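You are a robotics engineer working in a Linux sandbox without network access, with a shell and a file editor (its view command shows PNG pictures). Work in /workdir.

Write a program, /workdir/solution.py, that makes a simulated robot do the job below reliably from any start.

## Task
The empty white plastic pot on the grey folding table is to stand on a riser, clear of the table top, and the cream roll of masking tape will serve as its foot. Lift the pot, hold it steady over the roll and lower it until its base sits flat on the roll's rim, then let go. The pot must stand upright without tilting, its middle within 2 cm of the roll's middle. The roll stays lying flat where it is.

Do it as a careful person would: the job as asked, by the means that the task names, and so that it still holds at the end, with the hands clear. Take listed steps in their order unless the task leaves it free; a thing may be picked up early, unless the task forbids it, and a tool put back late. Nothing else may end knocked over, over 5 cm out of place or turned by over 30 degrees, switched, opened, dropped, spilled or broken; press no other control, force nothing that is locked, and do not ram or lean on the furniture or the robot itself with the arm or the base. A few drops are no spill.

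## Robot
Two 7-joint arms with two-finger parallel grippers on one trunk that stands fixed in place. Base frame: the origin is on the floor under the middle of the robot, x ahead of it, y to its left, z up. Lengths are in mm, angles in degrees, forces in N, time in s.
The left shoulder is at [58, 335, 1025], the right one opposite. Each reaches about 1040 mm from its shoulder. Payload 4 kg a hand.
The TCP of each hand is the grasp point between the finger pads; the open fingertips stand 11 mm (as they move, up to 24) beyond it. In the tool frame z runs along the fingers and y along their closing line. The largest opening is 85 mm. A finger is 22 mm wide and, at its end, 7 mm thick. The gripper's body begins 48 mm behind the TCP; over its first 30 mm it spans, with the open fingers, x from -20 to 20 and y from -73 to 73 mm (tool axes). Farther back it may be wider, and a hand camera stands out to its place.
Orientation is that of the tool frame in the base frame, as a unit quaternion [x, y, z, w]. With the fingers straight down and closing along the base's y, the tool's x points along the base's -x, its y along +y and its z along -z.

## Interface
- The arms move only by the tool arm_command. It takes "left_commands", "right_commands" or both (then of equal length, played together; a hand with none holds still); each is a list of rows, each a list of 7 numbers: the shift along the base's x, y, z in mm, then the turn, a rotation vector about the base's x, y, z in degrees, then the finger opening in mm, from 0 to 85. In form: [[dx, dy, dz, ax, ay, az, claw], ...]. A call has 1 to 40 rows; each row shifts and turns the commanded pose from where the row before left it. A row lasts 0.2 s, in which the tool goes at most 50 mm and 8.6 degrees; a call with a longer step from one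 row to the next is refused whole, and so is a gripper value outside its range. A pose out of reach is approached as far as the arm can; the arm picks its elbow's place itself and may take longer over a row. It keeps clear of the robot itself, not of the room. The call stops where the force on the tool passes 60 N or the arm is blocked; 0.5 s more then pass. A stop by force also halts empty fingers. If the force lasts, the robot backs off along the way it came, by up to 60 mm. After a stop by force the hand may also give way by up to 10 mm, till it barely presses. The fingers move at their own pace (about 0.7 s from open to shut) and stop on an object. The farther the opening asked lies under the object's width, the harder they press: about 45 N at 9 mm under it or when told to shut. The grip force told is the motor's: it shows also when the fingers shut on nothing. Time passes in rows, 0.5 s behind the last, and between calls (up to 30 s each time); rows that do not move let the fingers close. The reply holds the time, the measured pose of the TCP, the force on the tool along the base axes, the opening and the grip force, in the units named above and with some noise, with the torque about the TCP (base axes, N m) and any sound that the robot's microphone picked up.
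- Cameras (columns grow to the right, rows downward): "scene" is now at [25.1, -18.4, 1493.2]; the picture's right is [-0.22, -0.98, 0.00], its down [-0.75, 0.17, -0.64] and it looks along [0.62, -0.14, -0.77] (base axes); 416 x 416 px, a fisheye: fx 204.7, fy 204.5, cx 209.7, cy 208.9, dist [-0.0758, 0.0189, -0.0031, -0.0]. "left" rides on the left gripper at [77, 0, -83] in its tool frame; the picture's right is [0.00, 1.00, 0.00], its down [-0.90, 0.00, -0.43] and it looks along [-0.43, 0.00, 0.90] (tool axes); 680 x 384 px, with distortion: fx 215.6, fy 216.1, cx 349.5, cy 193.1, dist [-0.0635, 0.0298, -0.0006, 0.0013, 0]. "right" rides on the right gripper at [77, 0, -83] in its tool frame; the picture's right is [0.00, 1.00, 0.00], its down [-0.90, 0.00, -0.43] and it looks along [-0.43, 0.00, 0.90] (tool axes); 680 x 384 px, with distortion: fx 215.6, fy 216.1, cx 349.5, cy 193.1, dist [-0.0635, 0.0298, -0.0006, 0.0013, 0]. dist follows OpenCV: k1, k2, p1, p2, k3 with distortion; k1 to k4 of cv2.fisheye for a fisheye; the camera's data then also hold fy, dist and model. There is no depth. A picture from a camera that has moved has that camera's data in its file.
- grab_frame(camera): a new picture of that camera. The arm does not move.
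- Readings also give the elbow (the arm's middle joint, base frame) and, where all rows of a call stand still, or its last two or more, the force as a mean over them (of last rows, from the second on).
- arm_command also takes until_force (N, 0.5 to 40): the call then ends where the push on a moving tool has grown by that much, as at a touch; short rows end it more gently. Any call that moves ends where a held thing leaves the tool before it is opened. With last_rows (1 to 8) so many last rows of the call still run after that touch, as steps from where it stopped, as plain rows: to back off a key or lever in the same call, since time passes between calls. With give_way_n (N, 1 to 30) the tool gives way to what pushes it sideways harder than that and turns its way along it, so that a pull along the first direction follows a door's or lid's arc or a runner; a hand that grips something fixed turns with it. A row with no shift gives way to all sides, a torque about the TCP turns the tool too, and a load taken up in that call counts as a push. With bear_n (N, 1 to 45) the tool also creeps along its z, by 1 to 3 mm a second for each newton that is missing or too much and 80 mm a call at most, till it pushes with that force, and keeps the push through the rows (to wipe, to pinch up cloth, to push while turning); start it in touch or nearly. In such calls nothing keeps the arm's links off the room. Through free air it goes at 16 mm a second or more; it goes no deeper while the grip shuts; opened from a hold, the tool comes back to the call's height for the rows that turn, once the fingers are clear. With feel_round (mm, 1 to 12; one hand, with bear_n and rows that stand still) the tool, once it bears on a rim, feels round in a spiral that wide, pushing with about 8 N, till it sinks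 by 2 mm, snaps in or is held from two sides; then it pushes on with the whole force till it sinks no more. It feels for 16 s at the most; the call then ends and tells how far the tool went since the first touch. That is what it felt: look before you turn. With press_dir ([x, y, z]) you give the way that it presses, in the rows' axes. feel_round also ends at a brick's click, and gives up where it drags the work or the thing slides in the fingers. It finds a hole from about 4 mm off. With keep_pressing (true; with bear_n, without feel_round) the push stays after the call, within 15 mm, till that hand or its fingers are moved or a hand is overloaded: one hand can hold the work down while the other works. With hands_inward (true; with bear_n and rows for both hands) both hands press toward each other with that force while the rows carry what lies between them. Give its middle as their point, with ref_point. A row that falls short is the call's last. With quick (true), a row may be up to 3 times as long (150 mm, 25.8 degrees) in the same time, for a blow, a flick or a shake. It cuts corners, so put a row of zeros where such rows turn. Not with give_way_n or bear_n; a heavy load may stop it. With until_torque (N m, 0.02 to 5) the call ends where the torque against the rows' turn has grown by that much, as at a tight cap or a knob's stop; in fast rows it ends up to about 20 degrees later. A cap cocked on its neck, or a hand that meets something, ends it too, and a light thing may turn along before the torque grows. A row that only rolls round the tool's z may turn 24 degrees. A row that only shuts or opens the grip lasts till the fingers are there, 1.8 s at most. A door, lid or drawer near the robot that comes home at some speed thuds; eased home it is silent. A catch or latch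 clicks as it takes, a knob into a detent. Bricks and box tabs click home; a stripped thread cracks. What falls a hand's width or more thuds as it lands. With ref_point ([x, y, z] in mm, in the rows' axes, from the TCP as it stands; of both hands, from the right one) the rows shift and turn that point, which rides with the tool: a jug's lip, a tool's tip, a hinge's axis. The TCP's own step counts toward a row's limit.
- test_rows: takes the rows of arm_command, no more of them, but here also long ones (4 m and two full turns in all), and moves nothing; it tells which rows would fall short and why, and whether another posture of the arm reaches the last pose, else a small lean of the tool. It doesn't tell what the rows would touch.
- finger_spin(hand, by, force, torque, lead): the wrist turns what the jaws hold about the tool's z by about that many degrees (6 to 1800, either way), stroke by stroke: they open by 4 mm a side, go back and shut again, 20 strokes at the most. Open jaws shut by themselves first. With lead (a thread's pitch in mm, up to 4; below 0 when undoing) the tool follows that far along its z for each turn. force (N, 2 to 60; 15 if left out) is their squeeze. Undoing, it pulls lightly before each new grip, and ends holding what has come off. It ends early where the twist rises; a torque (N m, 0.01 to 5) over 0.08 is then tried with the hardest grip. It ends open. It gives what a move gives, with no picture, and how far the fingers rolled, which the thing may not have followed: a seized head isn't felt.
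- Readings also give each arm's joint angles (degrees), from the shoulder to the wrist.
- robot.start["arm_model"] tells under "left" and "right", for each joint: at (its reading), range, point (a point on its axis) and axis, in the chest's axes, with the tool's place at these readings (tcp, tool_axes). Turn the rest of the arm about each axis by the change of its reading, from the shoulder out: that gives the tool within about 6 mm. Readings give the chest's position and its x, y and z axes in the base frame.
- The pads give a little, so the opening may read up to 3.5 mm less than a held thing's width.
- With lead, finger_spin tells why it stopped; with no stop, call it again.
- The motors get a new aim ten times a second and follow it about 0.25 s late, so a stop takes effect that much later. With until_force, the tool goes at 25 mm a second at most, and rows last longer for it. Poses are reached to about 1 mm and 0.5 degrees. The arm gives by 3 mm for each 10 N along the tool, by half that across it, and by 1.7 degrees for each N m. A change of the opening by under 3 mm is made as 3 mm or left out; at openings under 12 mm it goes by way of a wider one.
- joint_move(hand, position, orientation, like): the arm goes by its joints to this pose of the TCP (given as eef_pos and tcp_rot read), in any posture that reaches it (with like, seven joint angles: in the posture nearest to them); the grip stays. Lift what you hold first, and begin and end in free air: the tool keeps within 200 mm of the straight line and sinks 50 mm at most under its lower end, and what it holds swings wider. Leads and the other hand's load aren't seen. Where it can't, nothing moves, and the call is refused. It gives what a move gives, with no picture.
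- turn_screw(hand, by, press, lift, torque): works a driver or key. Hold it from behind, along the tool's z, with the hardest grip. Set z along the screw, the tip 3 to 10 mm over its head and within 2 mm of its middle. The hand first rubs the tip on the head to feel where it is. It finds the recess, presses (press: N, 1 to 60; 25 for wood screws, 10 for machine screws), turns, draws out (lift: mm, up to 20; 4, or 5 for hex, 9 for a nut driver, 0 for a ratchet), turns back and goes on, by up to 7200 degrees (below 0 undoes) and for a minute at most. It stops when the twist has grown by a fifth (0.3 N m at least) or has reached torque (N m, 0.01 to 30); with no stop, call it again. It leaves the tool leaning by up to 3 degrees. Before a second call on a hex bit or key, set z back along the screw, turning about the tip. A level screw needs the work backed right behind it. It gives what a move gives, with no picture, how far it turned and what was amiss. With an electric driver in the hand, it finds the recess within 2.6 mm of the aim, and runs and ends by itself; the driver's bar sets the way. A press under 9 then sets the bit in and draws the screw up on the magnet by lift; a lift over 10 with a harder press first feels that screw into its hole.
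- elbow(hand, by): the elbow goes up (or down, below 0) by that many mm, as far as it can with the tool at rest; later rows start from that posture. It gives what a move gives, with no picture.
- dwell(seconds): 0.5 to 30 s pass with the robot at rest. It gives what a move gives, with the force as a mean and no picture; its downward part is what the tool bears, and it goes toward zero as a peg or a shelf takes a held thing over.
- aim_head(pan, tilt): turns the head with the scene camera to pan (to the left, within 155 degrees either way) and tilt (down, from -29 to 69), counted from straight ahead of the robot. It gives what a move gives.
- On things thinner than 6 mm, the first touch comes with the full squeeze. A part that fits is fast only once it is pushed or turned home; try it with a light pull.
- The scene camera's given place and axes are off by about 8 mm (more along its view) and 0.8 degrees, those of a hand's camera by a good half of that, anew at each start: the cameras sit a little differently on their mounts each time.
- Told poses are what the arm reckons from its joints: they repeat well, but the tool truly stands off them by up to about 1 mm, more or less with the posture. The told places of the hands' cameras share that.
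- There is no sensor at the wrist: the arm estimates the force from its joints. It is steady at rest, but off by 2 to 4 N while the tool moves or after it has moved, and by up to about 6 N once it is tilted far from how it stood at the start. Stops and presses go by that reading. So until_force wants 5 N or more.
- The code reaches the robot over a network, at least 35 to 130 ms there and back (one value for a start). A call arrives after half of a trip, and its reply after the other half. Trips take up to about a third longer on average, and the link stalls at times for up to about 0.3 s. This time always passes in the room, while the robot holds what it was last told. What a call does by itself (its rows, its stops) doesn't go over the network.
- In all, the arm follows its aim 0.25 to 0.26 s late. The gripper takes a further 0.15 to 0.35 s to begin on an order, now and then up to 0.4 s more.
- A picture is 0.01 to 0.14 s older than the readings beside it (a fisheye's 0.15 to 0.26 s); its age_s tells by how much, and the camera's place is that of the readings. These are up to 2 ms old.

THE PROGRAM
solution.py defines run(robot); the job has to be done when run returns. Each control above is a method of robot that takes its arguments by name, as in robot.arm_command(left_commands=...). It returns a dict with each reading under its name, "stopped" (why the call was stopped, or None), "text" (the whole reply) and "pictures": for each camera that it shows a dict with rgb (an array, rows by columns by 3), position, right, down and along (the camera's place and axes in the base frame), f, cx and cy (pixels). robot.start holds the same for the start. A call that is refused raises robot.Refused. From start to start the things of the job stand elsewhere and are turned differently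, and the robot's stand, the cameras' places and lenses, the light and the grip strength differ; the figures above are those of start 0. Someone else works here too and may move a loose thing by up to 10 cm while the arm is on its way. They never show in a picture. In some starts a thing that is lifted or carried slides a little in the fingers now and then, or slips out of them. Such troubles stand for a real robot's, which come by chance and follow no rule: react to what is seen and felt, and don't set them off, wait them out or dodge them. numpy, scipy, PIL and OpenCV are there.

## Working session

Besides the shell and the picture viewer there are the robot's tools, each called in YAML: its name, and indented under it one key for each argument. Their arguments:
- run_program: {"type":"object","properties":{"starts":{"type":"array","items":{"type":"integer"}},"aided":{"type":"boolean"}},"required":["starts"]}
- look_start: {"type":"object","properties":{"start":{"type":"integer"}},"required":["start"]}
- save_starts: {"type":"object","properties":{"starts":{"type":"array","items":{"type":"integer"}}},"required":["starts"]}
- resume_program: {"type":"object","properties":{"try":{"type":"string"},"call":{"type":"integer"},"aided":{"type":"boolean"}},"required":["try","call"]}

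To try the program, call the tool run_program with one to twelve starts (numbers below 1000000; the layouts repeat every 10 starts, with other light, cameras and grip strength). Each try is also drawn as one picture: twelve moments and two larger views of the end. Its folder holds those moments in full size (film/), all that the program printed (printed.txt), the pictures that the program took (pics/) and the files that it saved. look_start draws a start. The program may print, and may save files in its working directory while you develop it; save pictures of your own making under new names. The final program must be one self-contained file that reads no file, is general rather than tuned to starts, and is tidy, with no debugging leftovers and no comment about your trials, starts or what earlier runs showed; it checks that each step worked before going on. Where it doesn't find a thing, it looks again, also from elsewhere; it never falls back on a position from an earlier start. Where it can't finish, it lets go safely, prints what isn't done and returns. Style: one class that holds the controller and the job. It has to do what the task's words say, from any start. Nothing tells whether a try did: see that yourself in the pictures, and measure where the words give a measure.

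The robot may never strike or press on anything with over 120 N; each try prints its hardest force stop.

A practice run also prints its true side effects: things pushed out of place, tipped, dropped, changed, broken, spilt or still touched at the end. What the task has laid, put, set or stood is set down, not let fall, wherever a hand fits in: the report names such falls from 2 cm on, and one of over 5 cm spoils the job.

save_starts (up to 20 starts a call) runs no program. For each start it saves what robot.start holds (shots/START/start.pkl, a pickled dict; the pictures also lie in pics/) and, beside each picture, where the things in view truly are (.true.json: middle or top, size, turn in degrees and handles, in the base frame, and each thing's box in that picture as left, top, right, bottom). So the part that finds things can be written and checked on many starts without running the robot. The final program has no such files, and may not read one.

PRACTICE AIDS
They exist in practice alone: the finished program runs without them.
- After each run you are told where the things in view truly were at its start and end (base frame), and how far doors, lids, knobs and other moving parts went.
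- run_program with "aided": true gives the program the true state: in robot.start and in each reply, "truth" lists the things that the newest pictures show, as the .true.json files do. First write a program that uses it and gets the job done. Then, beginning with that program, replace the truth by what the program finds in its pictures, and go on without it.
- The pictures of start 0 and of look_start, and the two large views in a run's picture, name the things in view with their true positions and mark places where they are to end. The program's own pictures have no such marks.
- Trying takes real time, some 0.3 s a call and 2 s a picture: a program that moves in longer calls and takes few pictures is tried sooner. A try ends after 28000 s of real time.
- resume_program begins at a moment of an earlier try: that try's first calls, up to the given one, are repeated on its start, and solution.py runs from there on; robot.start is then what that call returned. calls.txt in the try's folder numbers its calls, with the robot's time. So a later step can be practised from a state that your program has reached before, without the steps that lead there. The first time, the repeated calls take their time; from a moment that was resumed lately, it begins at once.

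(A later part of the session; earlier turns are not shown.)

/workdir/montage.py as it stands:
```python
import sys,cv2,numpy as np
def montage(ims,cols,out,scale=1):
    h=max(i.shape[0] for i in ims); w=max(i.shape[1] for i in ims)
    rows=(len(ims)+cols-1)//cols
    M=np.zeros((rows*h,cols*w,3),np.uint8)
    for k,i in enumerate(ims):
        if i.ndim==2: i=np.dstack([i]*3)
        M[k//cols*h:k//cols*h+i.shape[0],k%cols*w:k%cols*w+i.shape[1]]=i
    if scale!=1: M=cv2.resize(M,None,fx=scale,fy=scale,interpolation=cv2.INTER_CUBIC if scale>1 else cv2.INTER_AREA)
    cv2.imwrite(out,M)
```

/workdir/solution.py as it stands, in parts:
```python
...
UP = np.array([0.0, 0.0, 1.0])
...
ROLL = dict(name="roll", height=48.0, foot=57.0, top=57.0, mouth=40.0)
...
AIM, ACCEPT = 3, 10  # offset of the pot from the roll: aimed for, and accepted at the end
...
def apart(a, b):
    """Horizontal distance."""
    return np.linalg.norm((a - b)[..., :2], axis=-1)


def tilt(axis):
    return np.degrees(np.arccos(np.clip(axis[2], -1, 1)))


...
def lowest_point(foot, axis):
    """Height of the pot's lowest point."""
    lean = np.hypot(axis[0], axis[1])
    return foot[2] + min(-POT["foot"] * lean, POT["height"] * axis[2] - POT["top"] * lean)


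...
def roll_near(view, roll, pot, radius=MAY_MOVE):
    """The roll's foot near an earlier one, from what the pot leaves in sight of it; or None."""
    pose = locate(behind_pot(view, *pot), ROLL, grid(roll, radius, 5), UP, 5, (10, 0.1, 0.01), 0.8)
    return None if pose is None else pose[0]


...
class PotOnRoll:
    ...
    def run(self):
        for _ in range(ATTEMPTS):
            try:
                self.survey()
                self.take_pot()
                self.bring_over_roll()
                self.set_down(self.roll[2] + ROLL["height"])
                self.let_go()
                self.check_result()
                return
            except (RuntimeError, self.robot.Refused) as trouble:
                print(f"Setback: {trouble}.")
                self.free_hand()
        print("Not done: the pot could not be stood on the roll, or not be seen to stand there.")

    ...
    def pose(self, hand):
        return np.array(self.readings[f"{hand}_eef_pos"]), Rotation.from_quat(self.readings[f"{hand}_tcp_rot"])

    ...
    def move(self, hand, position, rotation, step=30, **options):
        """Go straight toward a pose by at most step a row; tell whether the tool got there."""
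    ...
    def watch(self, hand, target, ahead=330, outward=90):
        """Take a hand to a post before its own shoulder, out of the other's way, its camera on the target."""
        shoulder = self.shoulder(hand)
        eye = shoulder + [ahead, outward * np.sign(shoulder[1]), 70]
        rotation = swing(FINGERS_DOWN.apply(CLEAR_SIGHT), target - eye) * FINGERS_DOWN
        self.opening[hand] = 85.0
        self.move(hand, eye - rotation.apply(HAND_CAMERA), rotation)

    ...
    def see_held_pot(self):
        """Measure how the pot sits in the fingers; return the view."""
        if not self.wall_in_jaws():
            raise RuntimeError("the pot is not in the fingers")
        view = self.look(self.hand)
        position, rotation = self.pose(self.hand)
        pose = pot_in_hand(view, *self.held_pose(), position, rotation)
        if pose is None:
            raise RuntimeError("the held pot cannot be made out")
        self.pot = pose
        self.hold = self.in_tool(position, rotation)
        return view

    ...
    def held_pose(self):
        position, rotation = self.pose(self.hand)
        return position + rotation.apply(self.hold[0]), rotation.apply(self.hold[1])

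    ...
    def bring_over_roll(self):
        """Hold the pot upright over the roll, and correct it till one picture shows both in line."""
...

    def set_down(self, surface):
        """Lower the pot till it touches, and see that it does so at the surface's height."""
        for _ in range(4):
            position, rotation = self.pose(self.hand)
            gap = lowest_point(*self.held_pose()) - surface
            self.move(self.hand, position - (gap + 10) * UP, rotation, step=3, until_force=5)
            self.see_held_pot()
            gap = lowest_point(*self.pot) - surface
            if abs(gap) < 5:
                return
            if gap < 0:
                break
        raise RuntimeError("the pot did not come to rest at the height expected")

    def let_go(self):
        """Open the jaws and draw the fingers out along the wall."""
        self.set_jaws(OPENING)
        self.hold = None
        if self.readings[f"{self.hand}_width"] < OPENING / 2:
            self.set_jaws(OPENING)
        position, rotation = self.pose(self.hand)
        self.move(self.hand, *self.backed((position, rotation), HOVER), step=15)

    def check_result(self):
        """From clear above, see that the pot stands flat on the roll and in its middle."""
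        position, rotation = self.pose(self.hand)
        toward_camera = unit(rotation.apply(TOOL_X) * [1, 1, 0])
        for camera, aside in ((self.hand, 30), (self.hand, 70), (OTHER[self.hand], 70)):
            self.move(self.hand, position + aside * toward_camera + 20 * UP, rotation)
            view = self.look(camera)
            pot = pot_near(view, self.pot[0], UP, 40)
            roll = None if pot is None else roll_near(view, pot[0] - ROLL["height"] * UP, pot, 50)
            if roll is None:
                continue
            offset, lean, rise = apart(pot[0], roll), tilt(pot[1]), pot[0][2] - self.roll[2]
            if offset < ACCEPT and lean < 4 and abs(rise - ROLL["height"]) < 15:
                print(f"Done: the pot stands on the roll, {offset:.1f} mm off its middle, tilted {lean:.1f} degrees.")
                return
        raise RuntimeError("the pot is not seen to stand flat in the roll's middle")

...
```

run_program:
  starts: [100,101,102]

```text
start 100: the program ran to its end; ended at 39 s after 32 calls; force stops 0; side effects: none; picture: runs/005_start100/film.png
truly, at the start (base frame, mm): mixing pot middle [693.0, 71.0, 790.0], turned 135.0 degrees; masking tape roll middle [526.0, -23.0, 759.0], turned 83.0 degrees; organizer latch middle [545.0, -262.0, 794.0], turned to -0.0 degrees (shut 0.0, open 70.0); abrasive disc middle [449.0, -173.0, 766.0], turned 135.0 degrees; abrasive disc carton middle [431.0, -198.0, 750.0], turned -135.0 degrees; corner bracket middle [640.0, -301.0, 759.0], turned 149.0 degrees; corner bracket middle [682.0, -258.0, 759.0], turned 164.0 degrees; wire nut middle [583.0, -357.0, 751.0], turned -177.0 degrees; organizer lid middle [716.0, -332.0, 799.0], turned to -0.0 degrees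 (shut 0.0, open 110.0); driver bit middle [739.0, -201.0, 742.0], turned 135.0 degrees; screw organizer middle [716.0, -334.0, 766.0], turned -135.0 degrees
truly, at the end (base frame, mm): mixing pot middle [528.0, -22.0, 838.0], turned 128.0 degrees; masking tape roll middle [526.0, -23.0, 759.0], turned 83.0 degrees; abrasive disc middle [449.0, -173.0, 766.0], turned 135.0 degrees; organizer latch middle [545.0, -262.0, 794.0], turned to -0.0 degrees (shut 0.0, open 70.0); abrasive disc carton middle [431.0, -198.0, 750.0], turned -135.0 degrees; organizer lid middle [716.0, -332.0, 799.0], turned to -0.0 degrees (shut 0.0, open 110.0); corner bracket middle [640.0, -301.0, 759.0], turned 149.0 degrees; corner bracket middle [682.0, -258.0, 759.0], turned 164.0 degrees; screw organizer middle [716.0, -334.0, 766.0], turned -135.0 degrees; driver bit middle [739.0, -201.0, 742.0], turned 135.0 degrees; corner bracket middle [753.0, -414.0, 759.0], turned 142.0 degrees; driver bit middle [781.0, -159.0, 742.0], turned 135.0 degrees; corner bracket middle [795.0, -371.0, 759.0], turned -166.0 degrees
truly, parts that move: organizer latch turns from 0 (shut) to 70 (open) degrees: -0 at the start, -0 to -0 on the way, -0 at the end; organizer lid turns from 0 (shut) to 110 (open) degrees: -0 at the start, -0 to -0 on the way, -0 at the end
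Done: the pot stands on the roll, 0.7 mm off its middle, tilted 1.0 degrees.

start 101: the program ran to its end; ended at 31 s after 26 calls; force stops 0; side effects: none; picture: runs/005_start101/film.png
truly, at the start (base frame, mm): mixing pot middle [693.0, 0.0, 790.0], turned 135.0 degrees; masking tape roll middle [583.0, -166.0, 759.0], turned 26.0 degrees; organizer latch middle [545.0, -333.0, 794.0], turned to -0.0 degrees (shut 0.0, open 70.0); abrasive disc middle [449.0, -244.0, 766.0], turned 135.0 degrees; abrasive disc carton middle [431.0, -269.0, 750.0], turned -135.0 degrees; wire nut middle [583.0, -428.0, 751.0], turned -177.0 degrees; corner bracket middle [640.0, -371.0, 759.0], turned 149.0 degrees; organizer lid middle [716.0, -403.0, 799.0], turned to -0.0 degrees (shut 0.0, open 110.0); corner bracket middle [682.0, -329.0, 759.0], turned 164.0 degrees; screw organizer middle [716.0, -404.0, 766.0], turned -135.0 degrees
truly, at the end (base frame, mm): mixing pot middle [585.0, -166.0, 838.0], turned 137.0 degrees; masking tape roll middle [583.0, -166.0, 759.0], turned 26.0 degrees; abrasive disc middle [449.0, -244.0, 766.0], turned 135.0 degrees; organizer latch middle [545.0, -333.0, 794.0], turned to -0.0 degrees (shut 0.0, open 70.0); abrasive disc carton middle [431.0, -269.0, 750.0], turned -135.0 degrees; corner bracket middle [682.0, -329.0, 759.0], turned 164.0 degrees; corner bracket middle [640.0, -371.0, 759.0], turned 149.0 degrees; wire nut middle [583.0, -428.0, 751.0], turned -177.0 degrees; organizer lid middle [716.0, -403.0, 799.0], turned to -0.0 degrees (shut 0.0, open 110.0); screw organizer middle [716.0, -404.0, 766.0], turned -135.0 degrees
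truly, parts that move: organizer latch turns from 0 (shut) to 70 (open) degrees: -0 at the start, -0 to -0 on the way, -0 at the end; organizer lid turns from 0 (shut) to 110 (open) degrees: -0 at the start, -0 to -0 on the way, -0 at the end
Done: the pot stands on the roll, 0.4 mm off its middle, tilted 1.1 degrees.

start 102: the program ran to its end; ended at 30 s after 23 calls; force stops 0; side effects: none; picture: runs/005_start102/film.png
truly, at the start (base frame, mm): mixing pot middle [658.0, 106.0, 790.0], turned 135.0 degrees; masking tape roll middle [549.0, -25.0, 759.0], turned 114.0 degrees; organizer latch middle [510.0, -227.0, 794.0], turned to -0.0 degrees (shut 0.0, open 70.0); abrasive disc middle [414.0, -138.0, 766.0], turned 135.0 degrees; abrasive disc carton middle [396.0, -163.0, 750.0], turned -135.0 degrees; corner bracket middle [605.0, -265.0, 759.0], turned 149.0 degrees; corner bracket middle [647.0, -223.0, 759.0], turned 164.0 degrees; organizer lid middle [681.0, -297.0, 799.0], turned to -0.0 degrees (shut 0.0, open 110.0); wire nut middle [548.0, -322.0, 751.0], turned -177.0 degrees; driver bit middle [703.0, -166.0, 742.0], turned 135.0 degrees; screw organizer middle [680.0, -298.0, 766.0], turned -135.0 degrees; driver bit middle [746.0, -123.0, 742.0], turned 135.0 degrees; corner bracket middle [718.0, -378.0, 759.0], turned 142.0 degrees; wire nut middle [661.0, -435.0, 751.0], turned 140.0 degrees; driver bit middle [859.0, -237.0, 742.0], turned 135.0 degrees
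truly, at the end (base frame, mm): mixing pot middle [549.0, -25.0, 838.0], turned 131.0 degrees; masking tape roll middle [549.0, -25.0, 759.0], turned 114.0 degrees; organizer latch middle [510.0, -227.0, 794.0], turned to -0.0 degrees (shut 0.0, open 70.0); abrasive disc middle [414.0, -138.0, 766.0], turned 135.0 degrees; wire nut middle [548.0, -322.0, 751.0], turned -177.0 degrees; organizer lid middle [681.0, -297.0, 799.0], turned to -0.0 degrees (shut 0.0, open 110.0); abrasive disc carton middle [396.0, -163.0, 750.0], turned -135.0 degrees; corner bracket middle [605.0, -265.0, 759.0], turned 149.0 degrees; wire nut middle [619.0, -477.0, 751.0], turned -179.0 degrees; screw organizer middle [680.0, -298.0, 766.0], turned -135.0 degrees; corner bracket middle [647.0, -223.0, 759.0], turned 164.0 degrees; corner bracket middle [718.0, -378.0, 759.0], turned 142.0 degrees; corner bracket middle [760.0, -336.0, 759.0], turned -166.0 degrees
truly, parts that move: organizer latch turns from 0 (shut) to 70 (open) degrees: -0 at the start, -0 to -0 on the way, -0 at the end; organizer lid turns from 0 (shut) to 110 (open) degrees: -0 at the start, -0 to -0 on the way, -0 at the end
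Done: the pot stands on the roll, 2.0 mm off its middle, tilted 1.0 degrees.
```

View /workdir/runs/005_start100/film.png

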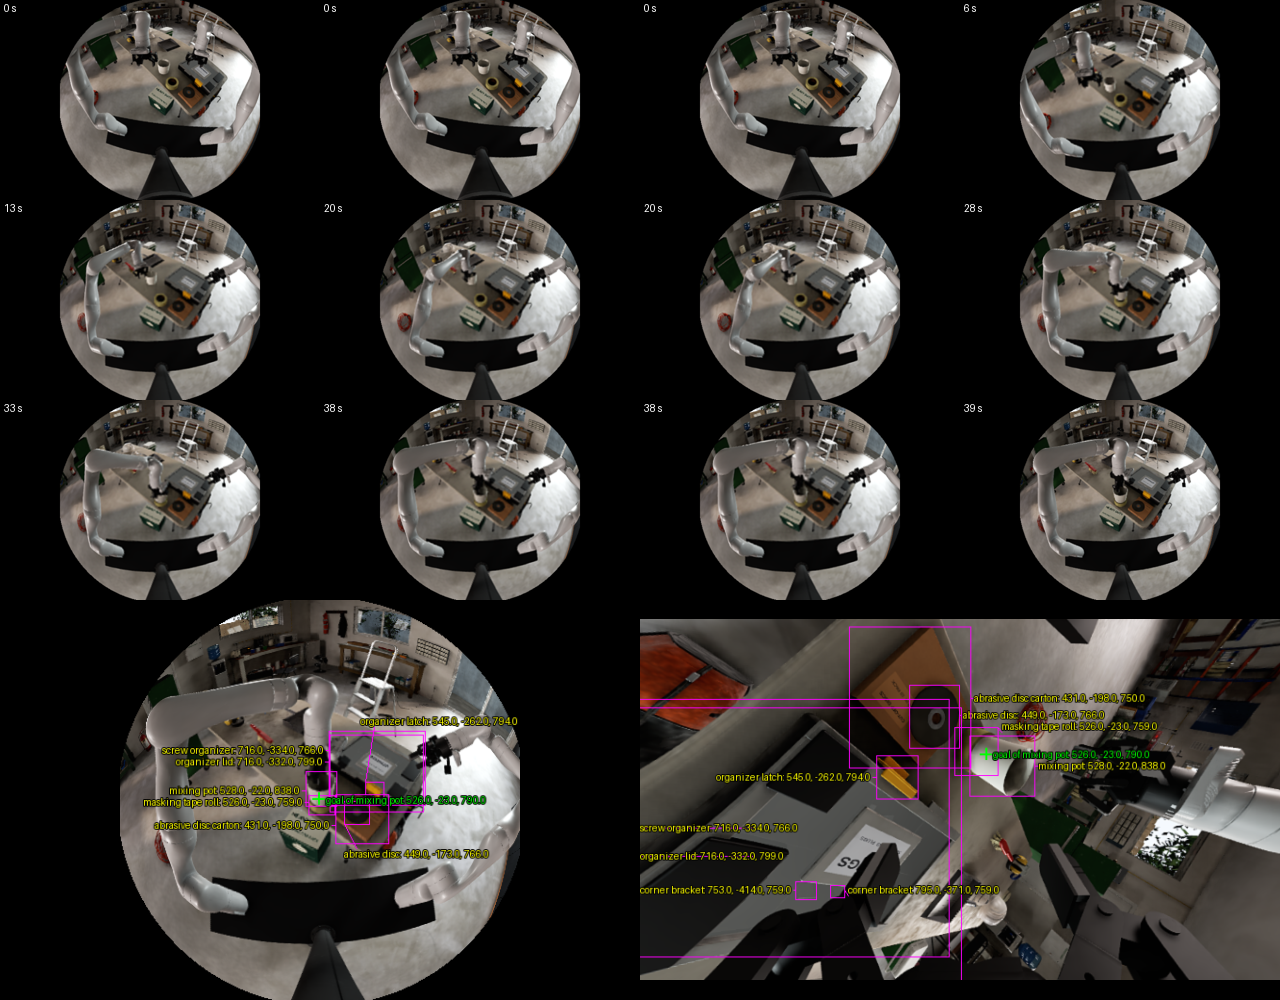

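```bash
cd /workdir && cat runs/005_start100/calls.txt | cut -c1-260; ls runs/005_start100 runs/005_start100/pics
```

```text
1 0.1 s grab_frame
2 0.3 s grab_frame
3 0.5 s grab_frame
4 3.3 s aim_head
5 6.5 s arm_command
6 6.6 s test_rows
7 9.3 s arm_command
8 9.4 s grab_frame
9 10.8 s arm_command
10 11.0 s grab_frame
11 12.6 s arm_command
12 12.9 s test_rows
13 15.0 s arm_command
14 15.2 s grab_frame
15 16.5 s arm_command
16 16.7 s grab_frame
17 20.3 s arm_command
18 21.9 s arm_command
19 23.8 s arm_command
20 23.9 s grab_frame
21 24.4 s test_rows
22 28.4 s arm_command
23 28.5 s grab_frame
24 29.0 s test_rows
25 29.9 s arm_command
26 30.0 s grab_frame
27 33.5 s arm_command
28 33.6 s grab_frame
29 35.2 s arm_command
30 37.4 s arm_command
31 38.5 s arm_command
32 38.6 s grab_frame
runs/005_start100:
calls.txt
film
film.png
pics
printed.txt
solution.py

runs/005_start100/pics:
000_left.json
000_left.png
000_right.json
000_right.png
000_scene.json
000_scene.png
001_scene.json
001_scene.png
002_left.json
002_left.png
003_right.json
003_right.png
009_left.json
009_left.png
011_left.json
011_left.png
016_left.json
016_left.png
018_left.json
018_left.png
023_left.json
023_left.png
027_left.json
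027_left.png
030_left.json
030_left.png
033_left.json
033_left.png
038_left.json
038_left.png
```

```bash
cd /workdir && python3 - <<'EOF'
s=open('solution.py').read()
def rep(a,b):
    global s
    assert s.count(a)==1,(s.count(a),a)
    s=s.replace(a,b)
rep('''                self.bring_over_roll()
                self.set_down(self.roll[2] + ROLL["height"])
                self.let_go()
''','''                self.place_pot()
                self.let_go()
''')
a=s.index('    def set_down(self, surface):'); b=s.index('    def let_go(self):')
s=s[:a]+'''    def lower_to(self, surface):
        """Lower the pot gently toward a height, till it touches."""
        position, rotation = self.pose(self.hand)
        gap = lowest_point(*self.held_pose()) - surface
        self.move(self.hand, position - (gap + 10) * UP, rotation, step=3, until_force=5)
        self.pot = self.held_pose()

    def place_pot(self):
        """Lower the pot onto the roll, and keep hold till it is seen to sit flat in the middle of the rim."""
        for _ in range(5):
            self.bring_over_roll()
            rim = self.roll[2] + ROLL["height"]
            self.lower_to(rim)
            roll = roll_near(self.see_held_pot(), self.roll, self.pot)
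            seated = abs(lowest_point(*self.pot) - rim) < 5 and tilt(self.pot[1]) < 4
            if seated and roll is not None and apart(self.pot[0], roll) < ACCEPT:
                return
        raise RuntimeError("the pot did not come to rest flat in the roll's middle")

'''+s[b:]
rep('''            position, rotation = self.pose(self.hand)
            gap = lowest_point(*self.held_pose()) - self.roll[2]
            self.move(self.hand, position - (gap + 10) * UP, rotation, step=3, until_force=8)
            self.pot = self.held_pose()
''','''            self.lower_to(self.roll[2])
''')
rep('''                print(f"Done: the pot stands on the roll, {offset:.1f} mm off its middle, tilted {lean:.1f} degrees.")
''','''                self.watch(self.hand, self.roll)
                print(f"Done: the pot stands on the roll, {offset:.1f} mm off its middle.")
''')
open('solution.py','w').write(s)
EOF
python3 -c "import solution"
```

```text
(no output)
```

run_program:
  starts: [103,104,105,106,107,108,109,110,111,112,113,114]

```text
start 103: the program ran to its end; ended at 33 s after 24 calls; force stops 0; side effects: none; picture: runs/006_start103/film.png
truly, at the start (base frame, mm): mixing pot middle [693.0, 71.0, 790.0], turned 135.0 degrees; masking tape roll middle [585.0, -47.0, 759.0], turned -41.0 degrees; abrasive disc middle [449.0, -173.0, 766.0], turned 135.0 degrees; organizer latch middle [545.0, -262.0, 794.0], turned to -0.0 degrees (shut 0.0, open 70.0); abrasive disc carton middle [431.0, -198.0, 750.0], turned -135.0 degrees; wire nut middle [583.0, -357.0, 751.0], turned -177.0 degrees; corner bracket middle [640.0, -301.0, 759.0], turned 149.0 degrees; organizer lid middle [716.0, -332.0, 799.0], turned to -0.0 degrees (shut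 0.0, open 110.0); corner bracket middle [682.0, -258.0, 759.0], turned 164.0 degrees
truly, at the end (base frame, mm): mixing pot middle [586.0, -47.0, 838.0], turned 132.0 degrees; masking tape roll middle [585.0, -47.0, 759.0], turned -41.0 degrees; organizer latch middle [545.0, -262.0, 794.0], turned to -0.0 degrees (shut 0.0, open 70.0); wire nut middle [583.0, -357.0, 751.0], turned -177.0 degrees; abrasive disc middle [449.0, -173.0, 766.0], turned 135.0 degrees; abrasive disc carton middle [431.0, -198.0, 750.0], turned -135.0 degrees; organizer lid middle [716.0, -332.0, 799.0], turned to -0.0 degrees (shut 0.0, open 110.0); corner bracket middle [640.0, -301.0, 759.0], turned 149.0 degrees; wire nut middle [654.0, -513.0, 751.0], turned -179.0 degrees; corner bracket middle [682.0, -258.0, 759.0], turned 164.0 degrees; screw organizer middle [716.0, -334.0, 766.0], turned -135.0 degrees; wire nut middle [696.0, -470.0, 751.0], turned 140.0 degrees; corner bracket middle [753.0, -414.0, 759.0], turned 142.0 degrees; corner bracket middle [795.0, -371.0, 759.0], turned -166.0 degrees
truly, parts that move: organizer latch turns from 0 (shut) to 70 (open) degrees: -0 at the start, -0 to -0 on the way, -0 at the end; organizer lid turns from 0 (shut) to 110 (open) degrees: -0 at the start, -0 to -0 on the way, -0 at the end
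Done: the pot stands on the roll, 1.5 mm off its middle.

start 104: the program ran to its end; ended at 36 s after 28 calls; force stops 0; side effects: none; picture: runs/006_start104/film.png
truly, at the start (base frame, mm): mixing pot middle [658.0, 35.0, 790.0], turned 135.0 degrees; masking tape roll middle [538.0, -84.0, 759.0], turned 144.0 degrees; abrasive disc middle [414.0, -209.0, 766.0], turned 135.0 degrees; organizer latch middle [510.0, -297.0, 794.0], turned to -0.0 degrees (shut 0.0, open 70.0); abrasive disc carton middle [396.0, -233.0, 750.0], turned -135.0 degrees; wire nut middle [548.0, -392.0, 751.0], turned -177.0 degrees; corner bracket middle [605.0, -336.0, 759.0], turned 149.0 degrees; organizer lid middle [681.0, -368.0, 799.0], turned to -0.0 degrees (shut 0.0, open 110.0); corner bracket middle [647.0, -293.0, 759.0], turned 164.0 degrees
truly, at the end (base frame, mm): mixing pot middle [539.0, -84.0, 838.0], turned 159.0 degrees; masking tape roll middle [538.0, -84.0, 759.0], turned 144.0 degrees; organizer latch middle [510.0, -297.0, 794.0], turned to -0.0 degrees (shut 0.0, open 70.0); wire nut middle [548.0, -392.0, 751.0], turned -177.0 degrees; organizer lid middle [681.0, -368.0, 799.0], turned to -0.0 degrees (shut 0.0, open 110.0); abrasive disc middle [414.0, -209.0, 766.0], turned 135.0 degrees; corner bracket middle [605.0, -336.0, 759.0], turned 149.0 degrees; abrasive disc carton middle [396.0, -233.0, 750.0], turned -135.0 degrees; corner bracket middle [647.0, -293.0, 759.0], turned 164.0 degrees; screw organizer middle [680.0, -369.0, 766.0], turned -135.0 degrees; wire nut middle [619.0, -548.0, 751.0], turned -179.0 degrees; corner bracket middle [718.0, -449.0, 759.0], turned 142.0 degrees; corner bracket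 middle [760.0, -407.0, 759.0], turned -166.0 degrees; driver bit middle [746.0, -194.0, 742.0], turned 135.0 degrees
truly, parts that move: organizer latch turns from 0 (shut) to 70 (open) degrees: -0 at the start, -0 to -0 on the way, -0 at the end; organizer lid turns from 0 (shut) to 110 (open) degrees: -0 at the start, -0 to -0 on the way, -0 at the end
Done: the pot stands on the roll, 1.4 mm off its middle.

start 105: the program ran to its end; ended at 35 s after 34 calls; force stops 0; side effects: none; picture: runs/006_start105/film.png
truly, at the start (base frame, mm): mixing pot middle [693.0, 71.0, 790.0], turned 135.0 degrees; masking tape roll middle [546.0, 6.0, 759.0], turned 81.0 degrees; organizer latch middle [545.0, -262.0, 794.0], turned to -0.0 degrees (shut 0.0, open 70.0); abrasive disc middle [449.0, -173.0, 766.0], turned 135.0 degrees; abrasive disc carton middle [431.0, -198.0, 750.0], turned -135.0 degrees; wire nut middle [583.0, -357.0, 751.0], turned -177.0 degrees; corner bracket middle [640.0, -301.0, 759.0], turned 149.0 degrees; organizer lid middle [716.0, -332.0, 799.0], turned to -0.0 degrees (shut 0.0, open 110.0); corner bracket middle [682.0, -258.0, 759.0], turned 164.0 degrees; screw organizer middle [716.0, -334.0, 766.0], turned -135.0 degrees; driver bit middle [781.0, -159.0, 742.0], turned 135.0 degrees; wire nut middle [696.0, -470.0, 751.0], turned 140.0 degrees; corner bracket middle [795.0, -371.0, 759.0], turned -166.0 degrees
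truly, at the end (base frame, mm): mixing pot middle [545.0, 5.0, 838.0], turned 135.0 degrees; masking tape roll middle [546.0, 6.0, 759.0], turned 81.0 degrees; organizer latch middle [545.0, -262.0, 794.0], turned to -0.0 degrees (shut 0.0, open 70.0); wire nut middle [583.0, -357.0, 751.0], turned -177.0 degrees; abrasive disc middle [449.0, -173.0, 766.0], turned 135.0 degrees; abrasive disc carton middle [431.0, -198.0, 750.0], turned -135.0 degrees; organizer lid middle [716.0, -332.0, 799.0], turned to -0.0 degrees (shut 0.0, open 110.0); corner bracket middle [640.0, -301.0, 759.0], turned 149.0 degrees; wire nut middle [654.0, -513.0, 751.0], turned -179.0 degrees; corner bracket middle [682.0, -258.0, 759.0], turned 164.0 degrees; screw organizer middle [716.0, -334.0, 766.0], turned -135.0 degrees; wire nut middle [696.0, -470.0, 751.0], turned 140.0 degrees; corner bracket middle [753.0, -414.0, 759.0], turned 142.0 degrees
truly, parts that move: organizer latch turns from 0 (shut) to 70 (open) degrees: -0 at the start, -0 to -0 on the way, -0 at the end; organizer lid turns from 0 (shut) to 110 (open) degrees: -0 at the start, -0 to -0 on the way, -0 at the end
Done: the pot stands on the roll, 1.8 mm off its middle.

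start 106: the program ran to its end; ended at 33 s after 24 calls; force stops 0; side effects: none; picture: runs/006_start106/film.png
truly, at the start (base frame, mm): mixing pot middle [728.0, 35.0, 790.0], turned 135.0 degrees; masking tape roll middle [599.0, -103.0, 759.0], turned -81.0 degrees; organizer latch middle [580.0, -297.0, 794.0], turned to -0.0 degrees (shut 0.0, open 70.0); abrasive disc middle [484.0, -209.0, 766.0], turned 135.0 degrees; abrasive disc carton middle [467.0, -233.0, 750.0], turned -135.0 degrees; wire nut middle [619.0, -392.0, 751.0], turned -177.0 degrees; corner bracket middle [675.0, -336.0, 759.0], turned 149.0 degrees; organizer lid middle [751.0, -368.0, 799.0], turned to -0.0 degrees (shut 0.0, open 110.0); corner bracket middle [718.0, -293.0, 759.0], turned 164.0 degrees; screw organizer middle [751.0, -369.0, 766.0], turned -135.0 degrees; driver bit middle [774.0, -237.0, 742.0], turned 135.0 degrees; driver bit middle [816.0, -194.0, 742.0], turned 135.0 degrees; corner bracket middle [788.0, -449.0, 759.0], turned 142.0 degrees; corner bracket middle [831.0, -407.0, 759.0], turned -166.0 degrees
truly, at the end (base frame, mm): mixing pot middle [602.0, -104.0, 838.0], turned 128.0 degrees; masking tape roll middle [599.0, -103.0, 759.0], turned -81.0 degrees; organizer latch middle [580.0, -297.0, 794.0], turned to -0.0 degrees (shut 0.0, open 70.0); abrasive disc middle [484.0, -209.0, 766.0], turned 135.0 degrees; abrasive disc carton middle [467.0, -233.0, 750.0], turned -135.0 degrees; corner bracket middle [675.0, -336.0, 759.0], turned 149.0 degrees; organizer lid middle [751.0, -368.0, 799.0], turned to -0.0 degrees (shut 0.0, open 110.0); corner bracket middle [718.0, -293.0, 759.0], turned 164.0 degrees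; screw organizer middle [751.0, -369.0, 766.0], turned -135.0 degrees; corner bracket middle [788.0, -449.0, 759.0], turned 142.0 degrees
truly, parts that move: organizer latch turns from 0 (shut) to 70 (open) degrees: -0 at the start, -0 to -0 on the way, -0 at the end; organizer lid turns from 0 (shut) to 110 (open) degrees: -0 at the start, -0 to -0 on the way, -0 at the end
Done: the pot stands on the roll, 3.2 mm off its middle.

start 107: the program ran to its end; ended at 39 s after 37 calls; force stops 0; side effects: none; picture: runs/006_start107/film.png
truly, at the start (base frame, mm): mixing pot middle [693.0, 71.0, 790.0], turned 135.0 degrees; masking tape roll middle [528.0, -26.0, 759.0], turned -179.0 degrees; abrasive disc middle [449.0, -173.0, 766.0], turned 135.0 degrees; organizer latch middle [545.0, -262.0, 794.0], turned to -0.0 degrees (shut 0.0, open 70.0); abrasive disc carton middle [431.0, -198.0, 750.0], turned -135.0 degrees; wire nut middle [583.0, -357.0, 751.0], turned -177.0 degrees; corner bracket middle [640.0, -301.0, 759.0], turned 149.0 degrees; corner bracket middle [682.0, -258.0, 759.0], turned 164.0 degrees; organizer lid middle [716.0, -332.0, 799.0], turned to -0.0 degrees (shut 0.0, open 110.0)
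truly, at the end (base frame, mm): mixing pot middle [529.0, -26.0, 838.0], turned 134.0 degrees; masking tape roll middle [528.0, -26.0, 759.0], turned -179.0 degrees; organizer latch middle [545.0, -262.0, 794.0], turned to -0.0 degrees (shut 0.0, open 70.0); wire nut middle [583.0, -357.0, 751.0], turned -177.0 degrees; abrasive disc middle [449.0, -173.0, 766.0], turned 135.0 degrees; abrasive disc carton middle [431.0, -198.0, 750.0], turned -135.0 degrees; organizer lid middle [716.0, -332.0, 799.0], turned to -0.0 degrees (shut 0.0, open 110.0); corner bracket middle [640.0, -301.0, 759.0], turned 149.0 degrees; corner bracket middle [682.0, -258.0, 759.0], turned 164.0 degrees; screw organizer middle [716.0, -334.0, 766.0], turned -135.0 degrees; wire nut middle [696.0, -470.0, 751.0], turned 140.0 degrees; corner bracket middle [753.0, -414.0, 759.0], turned 142.0 degrees; driver bit middle [739.0, -201.0, 742.0], turned 135.0 degrees
truly, parts that move: organizer latch turns from 0 (shut) to 70 (open) degrees: -0 at the start, -0 to -0 on the way, -0 at the end; organizer lid turns from 0 (shut) to 110 (open) degrees: -0 at the start, -0 to -0 on the way, -0 at the end
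Done: the pot stands on the roll, 1.6 mm off its middle.

start 108: the program ran to its end; ended at 34 s after 24 calls; force stops 0; side effects: none; picture: runs/006_start108/film.png
truly, at the start (base frame, mm): mixing pot middle [728.0, 106.0, 790.0], turned 135.0 degrees; masking tape roll middle [598.0, -8.0, 759.0], turned -61.0 degrees; organizer latch middle [580.0, -227.0, 794.0], turned to -0.0 degrees (shut 0.0, open 70.0); abrasive disc middle [484.0, -138.0, 766.0], turned 135.0 degrees; abrasive disc carton middle [467.0, -163.0, 750.0], turned -135.0 degrees; wire nut middle [619.0, -322.0, 751.0], turned -177.0 degrees; corner bracket middle [675.0, -265.0, 759.0], turned 149.0 degrees; organizer lid middle [751.0, -297.0, 799.0], turned to -0.0 degrees (shut 0.0, open 110.0); corner bracket middle [718.0, -223.0, 759.0], turned 164.0 degrees; screw organizer middle [751.0, -298.0, 766.0], turned -135.0 degrees; driver bit middle [816.0, -123.0, 742.0], turned 135.0 degrees; wire nut middle [732.0, -435.0, 751.0], turned 140.0 degrees; wire nut middle [689.0, -477.0, 751.0], turned -179.0 degrees
truly, at the end (base frame, mm): mixing pot middle [598.0, -9.0, 838.0], turned 141.0 degrees; masking tape roll middle [598.0, -8.0, 759.0], turned -61.0 degrees; organizer latch middle [580.0, -227.0, 794.0], turned to -0.0 degrees (shut 0.0, open 70.0); wire nut middle [619.0, -322.0, 751.0], turned -177.0 degrees; abrasive disc carton middle [467.0, -163.0, 750.0], turned -135.0 degrees; abrasive disc middle [484.0, -138.0, 766.0], turned 135.0 degrees; corner bracket middle [675.0, -265.0, 759.0], turned 149.0 degrees; organizer lid middle [751.0, -297.0, 799.0], turned to -0.0 degrees (shut 0.0, open 110.0); wire nut middle [689.0,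 -477.0, 751.0], turned -179.0 degrees; wire nut middle [732.0, -435.0, 751.0], turned 140.0 degrees; screw organizer middle [751.0, -298.0, 766.0], turned -135.0 degrees; corner bracket middle [718.0, -223.0, 759.0], turned 164.0 degrees; corner bracket middle [788.0, -378.0, 759.0], turned 142.0 degrees
truly, parts that move: organizer latch turns from 0 (shut) to 70 (open) degrees: -0 at the start, -0 to -0 on the way, -0 at the end; organizer lid turns from 0 (shut) to 110 (open) degrees: -0 at the start, -0 to -0 on the way, -0 at the end
Done: the pot stands on the roll, 2.7 mm off its middle.

start 109: the program ran to its end; ended at 39 s after 30 calls; force stops 0; side effects: none; picture: runs/006_start109/film.png
truly, at the start (base frame, mm): mixing pot middle [728.0, 35.0, 790.0], turned 135.0 degrees; masking tape roll middle [619.0, -101.0, 759.0], turned 47.0 degrees; organizer latch middle [580.0, -297.0, 794.0], turned to -0.0 degrees (shut 0.0, open 70.0); abrasive disc middle [484.0, -209.0, 766.0], turned 135.0 degrees; abrasive disc carton middle [467.0, -233.0, 750.0], turned -135.0 degrees; wire nut middle [619.0, -392.0, 751.0], turned -177.0 degrees; corner bracket middle [675.0, -336.0, 759.0], turned 149.0 degrees; organizer lid middle [751.0, -368.0, 799.0], turned to -0.0 degrees (shut 0.0, open 110.0); corner bracket middle [718.0, -293.0, 759.0], turned 164.0 degrees; screw organizer middle [751.0, -369.0, 766.0], turned -135.0 degrees
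truly, at the end (base frame, mm): mixing pot middle [620.0, -98.0, 838.0], turned 135.0 degrees; masking tape roll middle [619.0, -101.0, 759.0], turned 47.0 degrees; organizer latch middle [580.0, -297.0, 794.0], turned to -0.0 degrees (shut 0.0, open 70.0); abrasive disc middle [484.0, -209.0, 766.0], turned 135.0 degrees; abrasive disc carton middle [467.0, -233.0, 750.0], turned -135.0 degrees; wire nut middle [619.0, -392.0, 751.0], turned -177.0 degrees; corner bracket middle [675.0, -336.0, 759.0], turned 149.0 degrees; organizer lid middle [751.0, -368.0, 799.0], turned to -0.0 degrees (shut 0.0, open 110.0); corner bracket middle [718.0, -293.0, 759.0], turned 164.0 degrees; screw organizer middle [751.0, -369.0, 766.0], turned -135.0 degrees; corner bracket middle [788.0, -449.0, 759.0], turned 142.0 degrees
truly, parts that move: organizer latch turns from 0 (shut) to 70 (open) degrees: -0 at the start, -0 to -0 on the way, -0 at the end; organizer lid turns from 0 (shut) to 110 (open) degrees: -0 at the start, -0 to -0 on the way, -0 at the end
Done: the pot stands on the roll, 0.9 mm off its middle.

start 110: the program ran to its end; ended at 31 s after 24 calls; force stops 0; side effects: none; picture: runs/006_start110/film.png
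truly, at the start (base frame, mm): mixing pot middle [693.0, 71.0, 790.0], turned 135.0 degrees; masking tape roll middle [526.0, -23.0, 759.0], turned 83.0 degrees; abrasive disc middle [449.0, -173.0, 766.0], turned 135.0 degrees; organizer latch middle [545.0, -262.0, 794.0], turned to -0.0 degrees (shut 0.0, open 70.0); abrasive disc carton middle [431.0, -198.0, 750.0], turned -135.0 degrees; wire nut middle [583.0, -357.0, 751.0], turned -177.0 degrees; corner bracket middle [640.0, -301.0, 759.0], turned 149.0 degrees; organizer lid middle [716.0, -332.0, 799.0], turned to -0.0 degrees (shut 0.0, open 110.0); corner bracket middle [682.0, -258.0, 759.0], turned 164.0 degrees
truly, at the end (base frame, mm): mixing pot middle [529.0, -22.0, 838.0], turned 133.0 degrees; masking tape roll middle [526.0, -23.0, 759.0], turned 83.0 degrees; organizer latch middle [545.0, -262.0, 794.0], turned to -0.0 degrees (shut 0.0, open 70.0); wire nut middle [583.0, -357.0, 751.0], turned -177.0 degrees; abrasive disc middle [449.0, -173.0, 766.0], turned 135.0 degrees; abrasive disc carton middle [431.0, -198.0, 750.0], turned -135.0 degrees; organizer lid middle [716.0, -332.0, 799.0], turned to -0.0 degrees (shut 0.0, open 110.0); corner bracket middle [640.0, -301.0, 759.0], turned 149.0 degrees; wire nut middle [654.0, -513.0, 751.0], turned -179.0 degrees; corner bracket middle [682.0, -258.0, 759.0], turned 164.0 degrees; screw organizer middle [716.0, -334.0, 766.0], turned -135.0 degrees; wire nut middle [696.0, -470.0, 751.0], turned 140.0 degrees; corner bracket middle [753.0, -414.0, 759.0], turned 142.0 degrees
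truly, parts that move: organizer latch turns from 0 (shut) to 70 (open) degrees: -0 at the start, -0 to -0 on the way, -0 at the end; organizer lid turns from 0 (shut) to 110 (open) degrees: -0 at the start, -0 to -0 on the way, -0 at the end
Done: the pot stands on the roll, 1.0 mm off its middle.

start 111: the program ran to its end; ended at 33 s after 24 calls; force stops 0; side effects: none; picture: runs/006_start111/film.png
truly, at the start (base frame, mm): mixing pot middle [693.0, 0.0, 790.0], turned 135.0 degrees; masking tape roll middle [583.0, -166.0, 759.0], turned 26.0 degrees; organizer latch middle [545.0, -333.0, 794.0], turned to -0.0 degrees (shut 0.0, open 70.0); abrasive disc middle [449.0, -244.0, 766.0], turned 135.0 degrees; abrasive disc carton middle [431.0, -269.0, 750.0], turned -135.0 degrees; corner bracket middle [640.0, -371.0, 759.0], turned 149.0 degrees; wire nut middle [583.0, -428.0, 751.0], turned -177.0 degrees; corner bracket middle [682.0, -329.0, 759.0], turned 164.0 degrees; organizer lid middle [716.0, -403.0, 799.0], turned to -0.0 degrees (shut 0.0, open 110.0); screw organizer middle [716.0, -404.0, 766.0], turned -135.0 degrees; driver bit middle [781.0, -229.0, 742.0], turned 135.0 degrees
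truly, at the end (base frame, mm): mixing pot middle [583.0, -165.0, 838.0], turned 136.0 degrees; masking tape roll middle [583.0, -166.0, 759.0], turned 26.0 degrees; organizer latch middle [545.0, -333.0, 794.0], turned to -0.0 degrees (shut 0.0, open 70.0); abrasive disc middle [449.0, -244.0, 766.0], turned 135.0 degrees; wire nut middle [583.0, -428.0, 751.0], turned -177.0 degrees; abrasive disc carton middle [431.0, -269.0, 750.0], turned -135.0 degrees; corner bracket middle [640.0, -371.0, 759.0], turned 149.0 degrees; organizer lid middle [716.0, -403.0, 799.0], turned to -0.0 degrees (shut 0.0, open 110.0); corner bracket middle [682.0, -329.0, 759.0], turned 164.0 degrees; screw organizer middle [716.0, -404.0, 766.0], turned -135.0 degrees; wire nut middle [654.0, -583.0, 751.0], turned -179.0 degrees; wire nut middle [696.0, -541.0, 751.0], turned 140.0 degrees; driver bit middle [739.0, -272.0, 742.0], turned 135.0 degrees; corner bracket middle [753.0, -484.0, 759.0], turned 142.0 degrees; corner bracket middle [795.0, -442.0, 759.0], turned -166.0 degrees
truly, parts that move: organizer latch turns from 0 (shut) to 70 (open) degrees: -0 at the start, -0 to -0 on the way, -0 at the end; organizer lid turns from 0 (shut) to 110 (open) degrees: -0 at the start, -0 to -0 on the way, -0 at the end
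Done: the pot stands on the roll, 2.4 mm off its middle.

start 112: the program ran to its end; ended at 31 s after 24 calls; force stops 0; side effects: none; picture: runs/006_start112/film.png
truly, at the start (base frame, mm): mixing pot middle [658.0, 106.0, 790.0], turned 135.0 degrees; masking tape roll middle [549.0, -25.0, 759.0], turned 114.0 degrees; organizer latch middle [510.0, -227.0, 794.0], turned to -0.0 degrees (shut 0.0, open 70.0); abrasive disc middle [414.0, -138.0, 766.0], turned 135.0 degrees; abrasive disc carton middle [396.0, -163.0, 750.0], turned -135.0 degrees; wire nut middle [548.0, -322.0, 751.0], turned -177.0 degrees; corner bracket middle [605.0, -265.0, 759.0], turned 149.0 degrees; organizer lid middle [681.0, -297.0, 799.0], turned to -0.0 degrees (shut 0.0, open 110.0); corner bracket middle [647.0, -223.0, 759.0], turned 164.0 degrees; screw organizer middle [680.0, -298.0, 766.0], turned -135.0 degrees
truly, at the end (base frame, mm): mixing pot middle [551.0, -24.0, 838.0], turned 128.0 degrees; masking tape roll middle [549.0, -25.0, 759.0], turned 114.0 degrees; organizer latch middle [510.0, -227.0, 794.0], turned to -0.0 degrees (shut 0.0, open 70.0); wire nut middle [548.0, -322.0, 751.0], turned -177.0 degrees; organizer lid middle [681.0, -297.0, 799.0], turned to -0.0 degrees (shut 0.0, open 110.0); corner bracket middle [605.0, -265.0, 759.0], turned 149.0 degrees; wire nut middle [619.0, -477.0, 751.0], turned -179.0 degrees; abrasive disc middle [414.0, -138.0, 766.0], turned 135.0 degrees; abrasive disc carton middle [396.0, -163.0, 750.0], turned -135.0 degrees; screw organizer middle [680.0, -298.0, 766.0], turned -135.0 degrees; corner bracket middle [647.0, -223.0, 759.0], turned 164.0 degrees; corner bracket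 middle [718.0, -378.0, 759.0], turned 142.0 degrees
truly, parts that move: organizer latch turns from 0 (shut) to 70 (open) degrees: -0 at the start, -0 to -0 on the way, -0 at the end; organizer lid turns from 0 (shut) to 110 (open) degrees: -0 at the start, -0 to -0 on the way, -0 at the end
Done: the pot stands on the roll, 1.2 mm off its middle.

start 113: the program ran to its end; ended at 38 s after 35 calls; force stops 0; side effects: none; picture: runs/006_start113/film.png
truly, at the start (base frame, mm): mixing pot middle [693.0, 71.0, 790.0], turned 135.0 degrees; masking tape roll middle [585.0, -47.0, 759.0], turned -41.0 degrees; abrasive disc middle [449.0, -173.0, 766.0], turned 135.0 degrees; organizer latch middle [545.0, -262.0, 794.0], turned to -0.0 degrees (shut 0.0, open 70.0); abrasive disc carton middle [431.0, -198.0, 750.0], turned -135.0 degrees; wire nut middle [583.0, -357.0, 751.0], turned -177.0 degrees; corner bracket middle [640.0, -301.0, 759.0], turned 149.0 degrees; organizer lid middle [716.0, -332.0, 799.0], turned to -0.0 degrees (shut 0.0, open 110.0)
truly, at the end (base frame, mm): mixing pot middle [587.0, -48.0, 838.0], turned 133.0 degrees; masking tape roll middle [585.0, -47.0, 759.0], turned -41.0 degrees; organizer latch middle [545.0, -262.0, 794.0], turned to -0.0 degrees (shut 0.0, open 70.0); wire nut middle [583.0, -357.0, 751.0], turned -177.0 degrees; abrasive disc middle [449.0, -173.0, 766.0], turned 135.0 degrees; abrasive disc carton middle [431.0, -198.0, 750.0], turned -135.0 degrees; organizer lid middle [716.0, -332.0, 799.0], turned to -0.0 degrees (shut 0.0, open 110.0); corner bracket middle [640.0, -301.0, 759.0], turned 149.0 degrees; wire nut middle [654.0, -513.0, 751.0], turned -179.0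 degrees; corner bracket middle [682.0, -258.0, 759.0], turned 164.0 degrees; screw organizer middle [716.0, -334.0, 766.0], turned -135.0 degrees; wire nut middle [696.0, -470.0, 751.0], turned 140.0 degrees; corner bracket middle [753.0, -414.0, 759.0], turned 142.0 degrees; corner bracket middle [795.0, -371.0, 759.0], turned -166.0 degrees
truly, parts that move: organizer latch turns from 0 (shut) to 70 (open) degrees: -0 at the start, -0 to -0 on the way, -0 at the end; organizer lid turns from 0 (shut) to 110 (open) degrees: -0 at the start, -0 to -0 on the way, -0 at the end
Done: the pot stands on the roll, 1.1 mm off its middle.

start 114: the program ran to its end; ended at 31 s after 24 calls; force stops 0; side effects: none; picture: runs/006_start114/film.png
truly, at the start (base frame, mm): mixing pot middle [658.0, 35.0, 790.0], turned 135.0 degrees; masking tape roll middle [538.0, -84.0, 759.0], turned 144.0 degrees; abrasive disc middle [414.0, -209.0, 766.0], turned 135.0 degrees; organizer latch middle [510.0, -297.0, 794.0], turned to -0.0 degrees (shut 0.0, open 70.0); abrasive disc carton middle [396.0, -233.0, 750.0], turned -135.0 degrees; wire nut middle [548.0, -392.0, 751.0], turned -177.0 degrees; corner bracket middle [605.0, -336.0, 759.0], turned 149.0 degrees; organizer lid middle [681.0, -368.0, 799.0], turned to -0.0 degrees (shut 0.0, open 110.0); corner bracket middle [647.0, -293.0, 759.0], turned 164.0 degrees
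truly, at the end (base frame, mm): mixing pot middle [538.0, -85.0, 838.0], turned 123.0 degrees; masking tape roll middle [538.0, -84.0, 759.0], turned 144.0 degrees; organizer latch middle [510.0, -297.0, 794.0], turned to -0.0 degrees (shut 0.0, open 70.0); wire nut middle [548.0, -392.0, 751.0], turned -177.0 degrees; organizer lid middle [681.0, -368.0, 799.0], turned to -0.0 degrees (shut 0.0, open 110.0); abrasive disc middle [414.0, -209.0, 766.0], turned 135.0 degrees; corner bracket middle [605.0, -336.0, 759.0], turned 149.0 degrees; abrasive disc carton middle [396.0, -233.0, 750.0], turned -135.0 degrees; corner bracket middle [647.0, -293.0, 759.0], turned 164.0 degrees; screw organizer middle [680.0, -369.0, 766.0], turned -135.0 degrees; wire nut middle [619.0, -548.0, 751.0], turned -179.0 degrees; corner bracket middle [718.0, -449.0, 759.0], turned 142.0 degrees; corner bracket middle [760.0, -407.0, 759.0], turned -166.0 degrees
truly, parts that move: organizer latch turns from 0 (shut) to 70 (open) degrees: -0 at the start, -0 to -0 on the way, -0 at the end; organizer lid turns from 0 (shut) to 110 (open) degrees: -0 at the start, -0 to -0 on the way, -0 at the end
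Done: the pot stands on the roll, 1.3 mm off its middle.
```

```bash
cd /workdir && for s in 105 107 109 113; do echo "$s: $(awk '{printf "%s%s ", substr($4,1,1), ($4=="arm_command"? "@"$2:"")}' runs/006_start$s/calls.txt)"; done
python3 - <<'EOF'
import glob,cv2
from montage import montage
ims=[]
for s in (107,):
    for f in sorted(glob.glob(f'runs/006_start{s}/pics/*_left.png'))[2:]:
        i=cv2.imread(f); cv2.putText(i,f.split('/')[-1],(5,20),0,0.7,(0,255,255),2); ims.append(i)
montage(ims,3,'view/m107.png',0.62)
EOF
```

```text
105: g g g a a@5.0 t a@7.5 g a@8.8 g a@10.1 t a@11.2 g a@12.3 t a@13.4 g a@14.7 g a@18.2 a@19.7 a@21.3 g t a@24.0 g a@27.5 g a@29.1 a@31.3 a@32.2 g a@35.3 
107: g g g a a@5.0 t a@7.6 g a@8.9 g a@10.2 t a@11.6 g a@12.7 t a@14.0 g a@15.3 g a@18.8 a@20.3 a@21.9 g t a@25.1 g a@27.9 g g a@30.3 g a@32.0 a@34.2 a@35.3 g a@39.4 
109: g g g a a@5.1 t a@7.6 g a@9.1 g a@10.5 t a@12.9 g a@14.3 g a@17.9 a@19.8 a@21.4 g t a@25.1 g a@28.7 g a@30.4 a@32.6 a@33.6 g a@38.7 
113: g g g a a@5.0 t a@7.2 g a@8.6 g a@12.1 a@13.8 a@15.4 g a@16.5 t a@19.1 g t a@20.3 g a@23.2 g g a@24.8 t a@25.9 g a@29.3 g a@31.0 a@33.1 a@34.1 g a@38.2 
```

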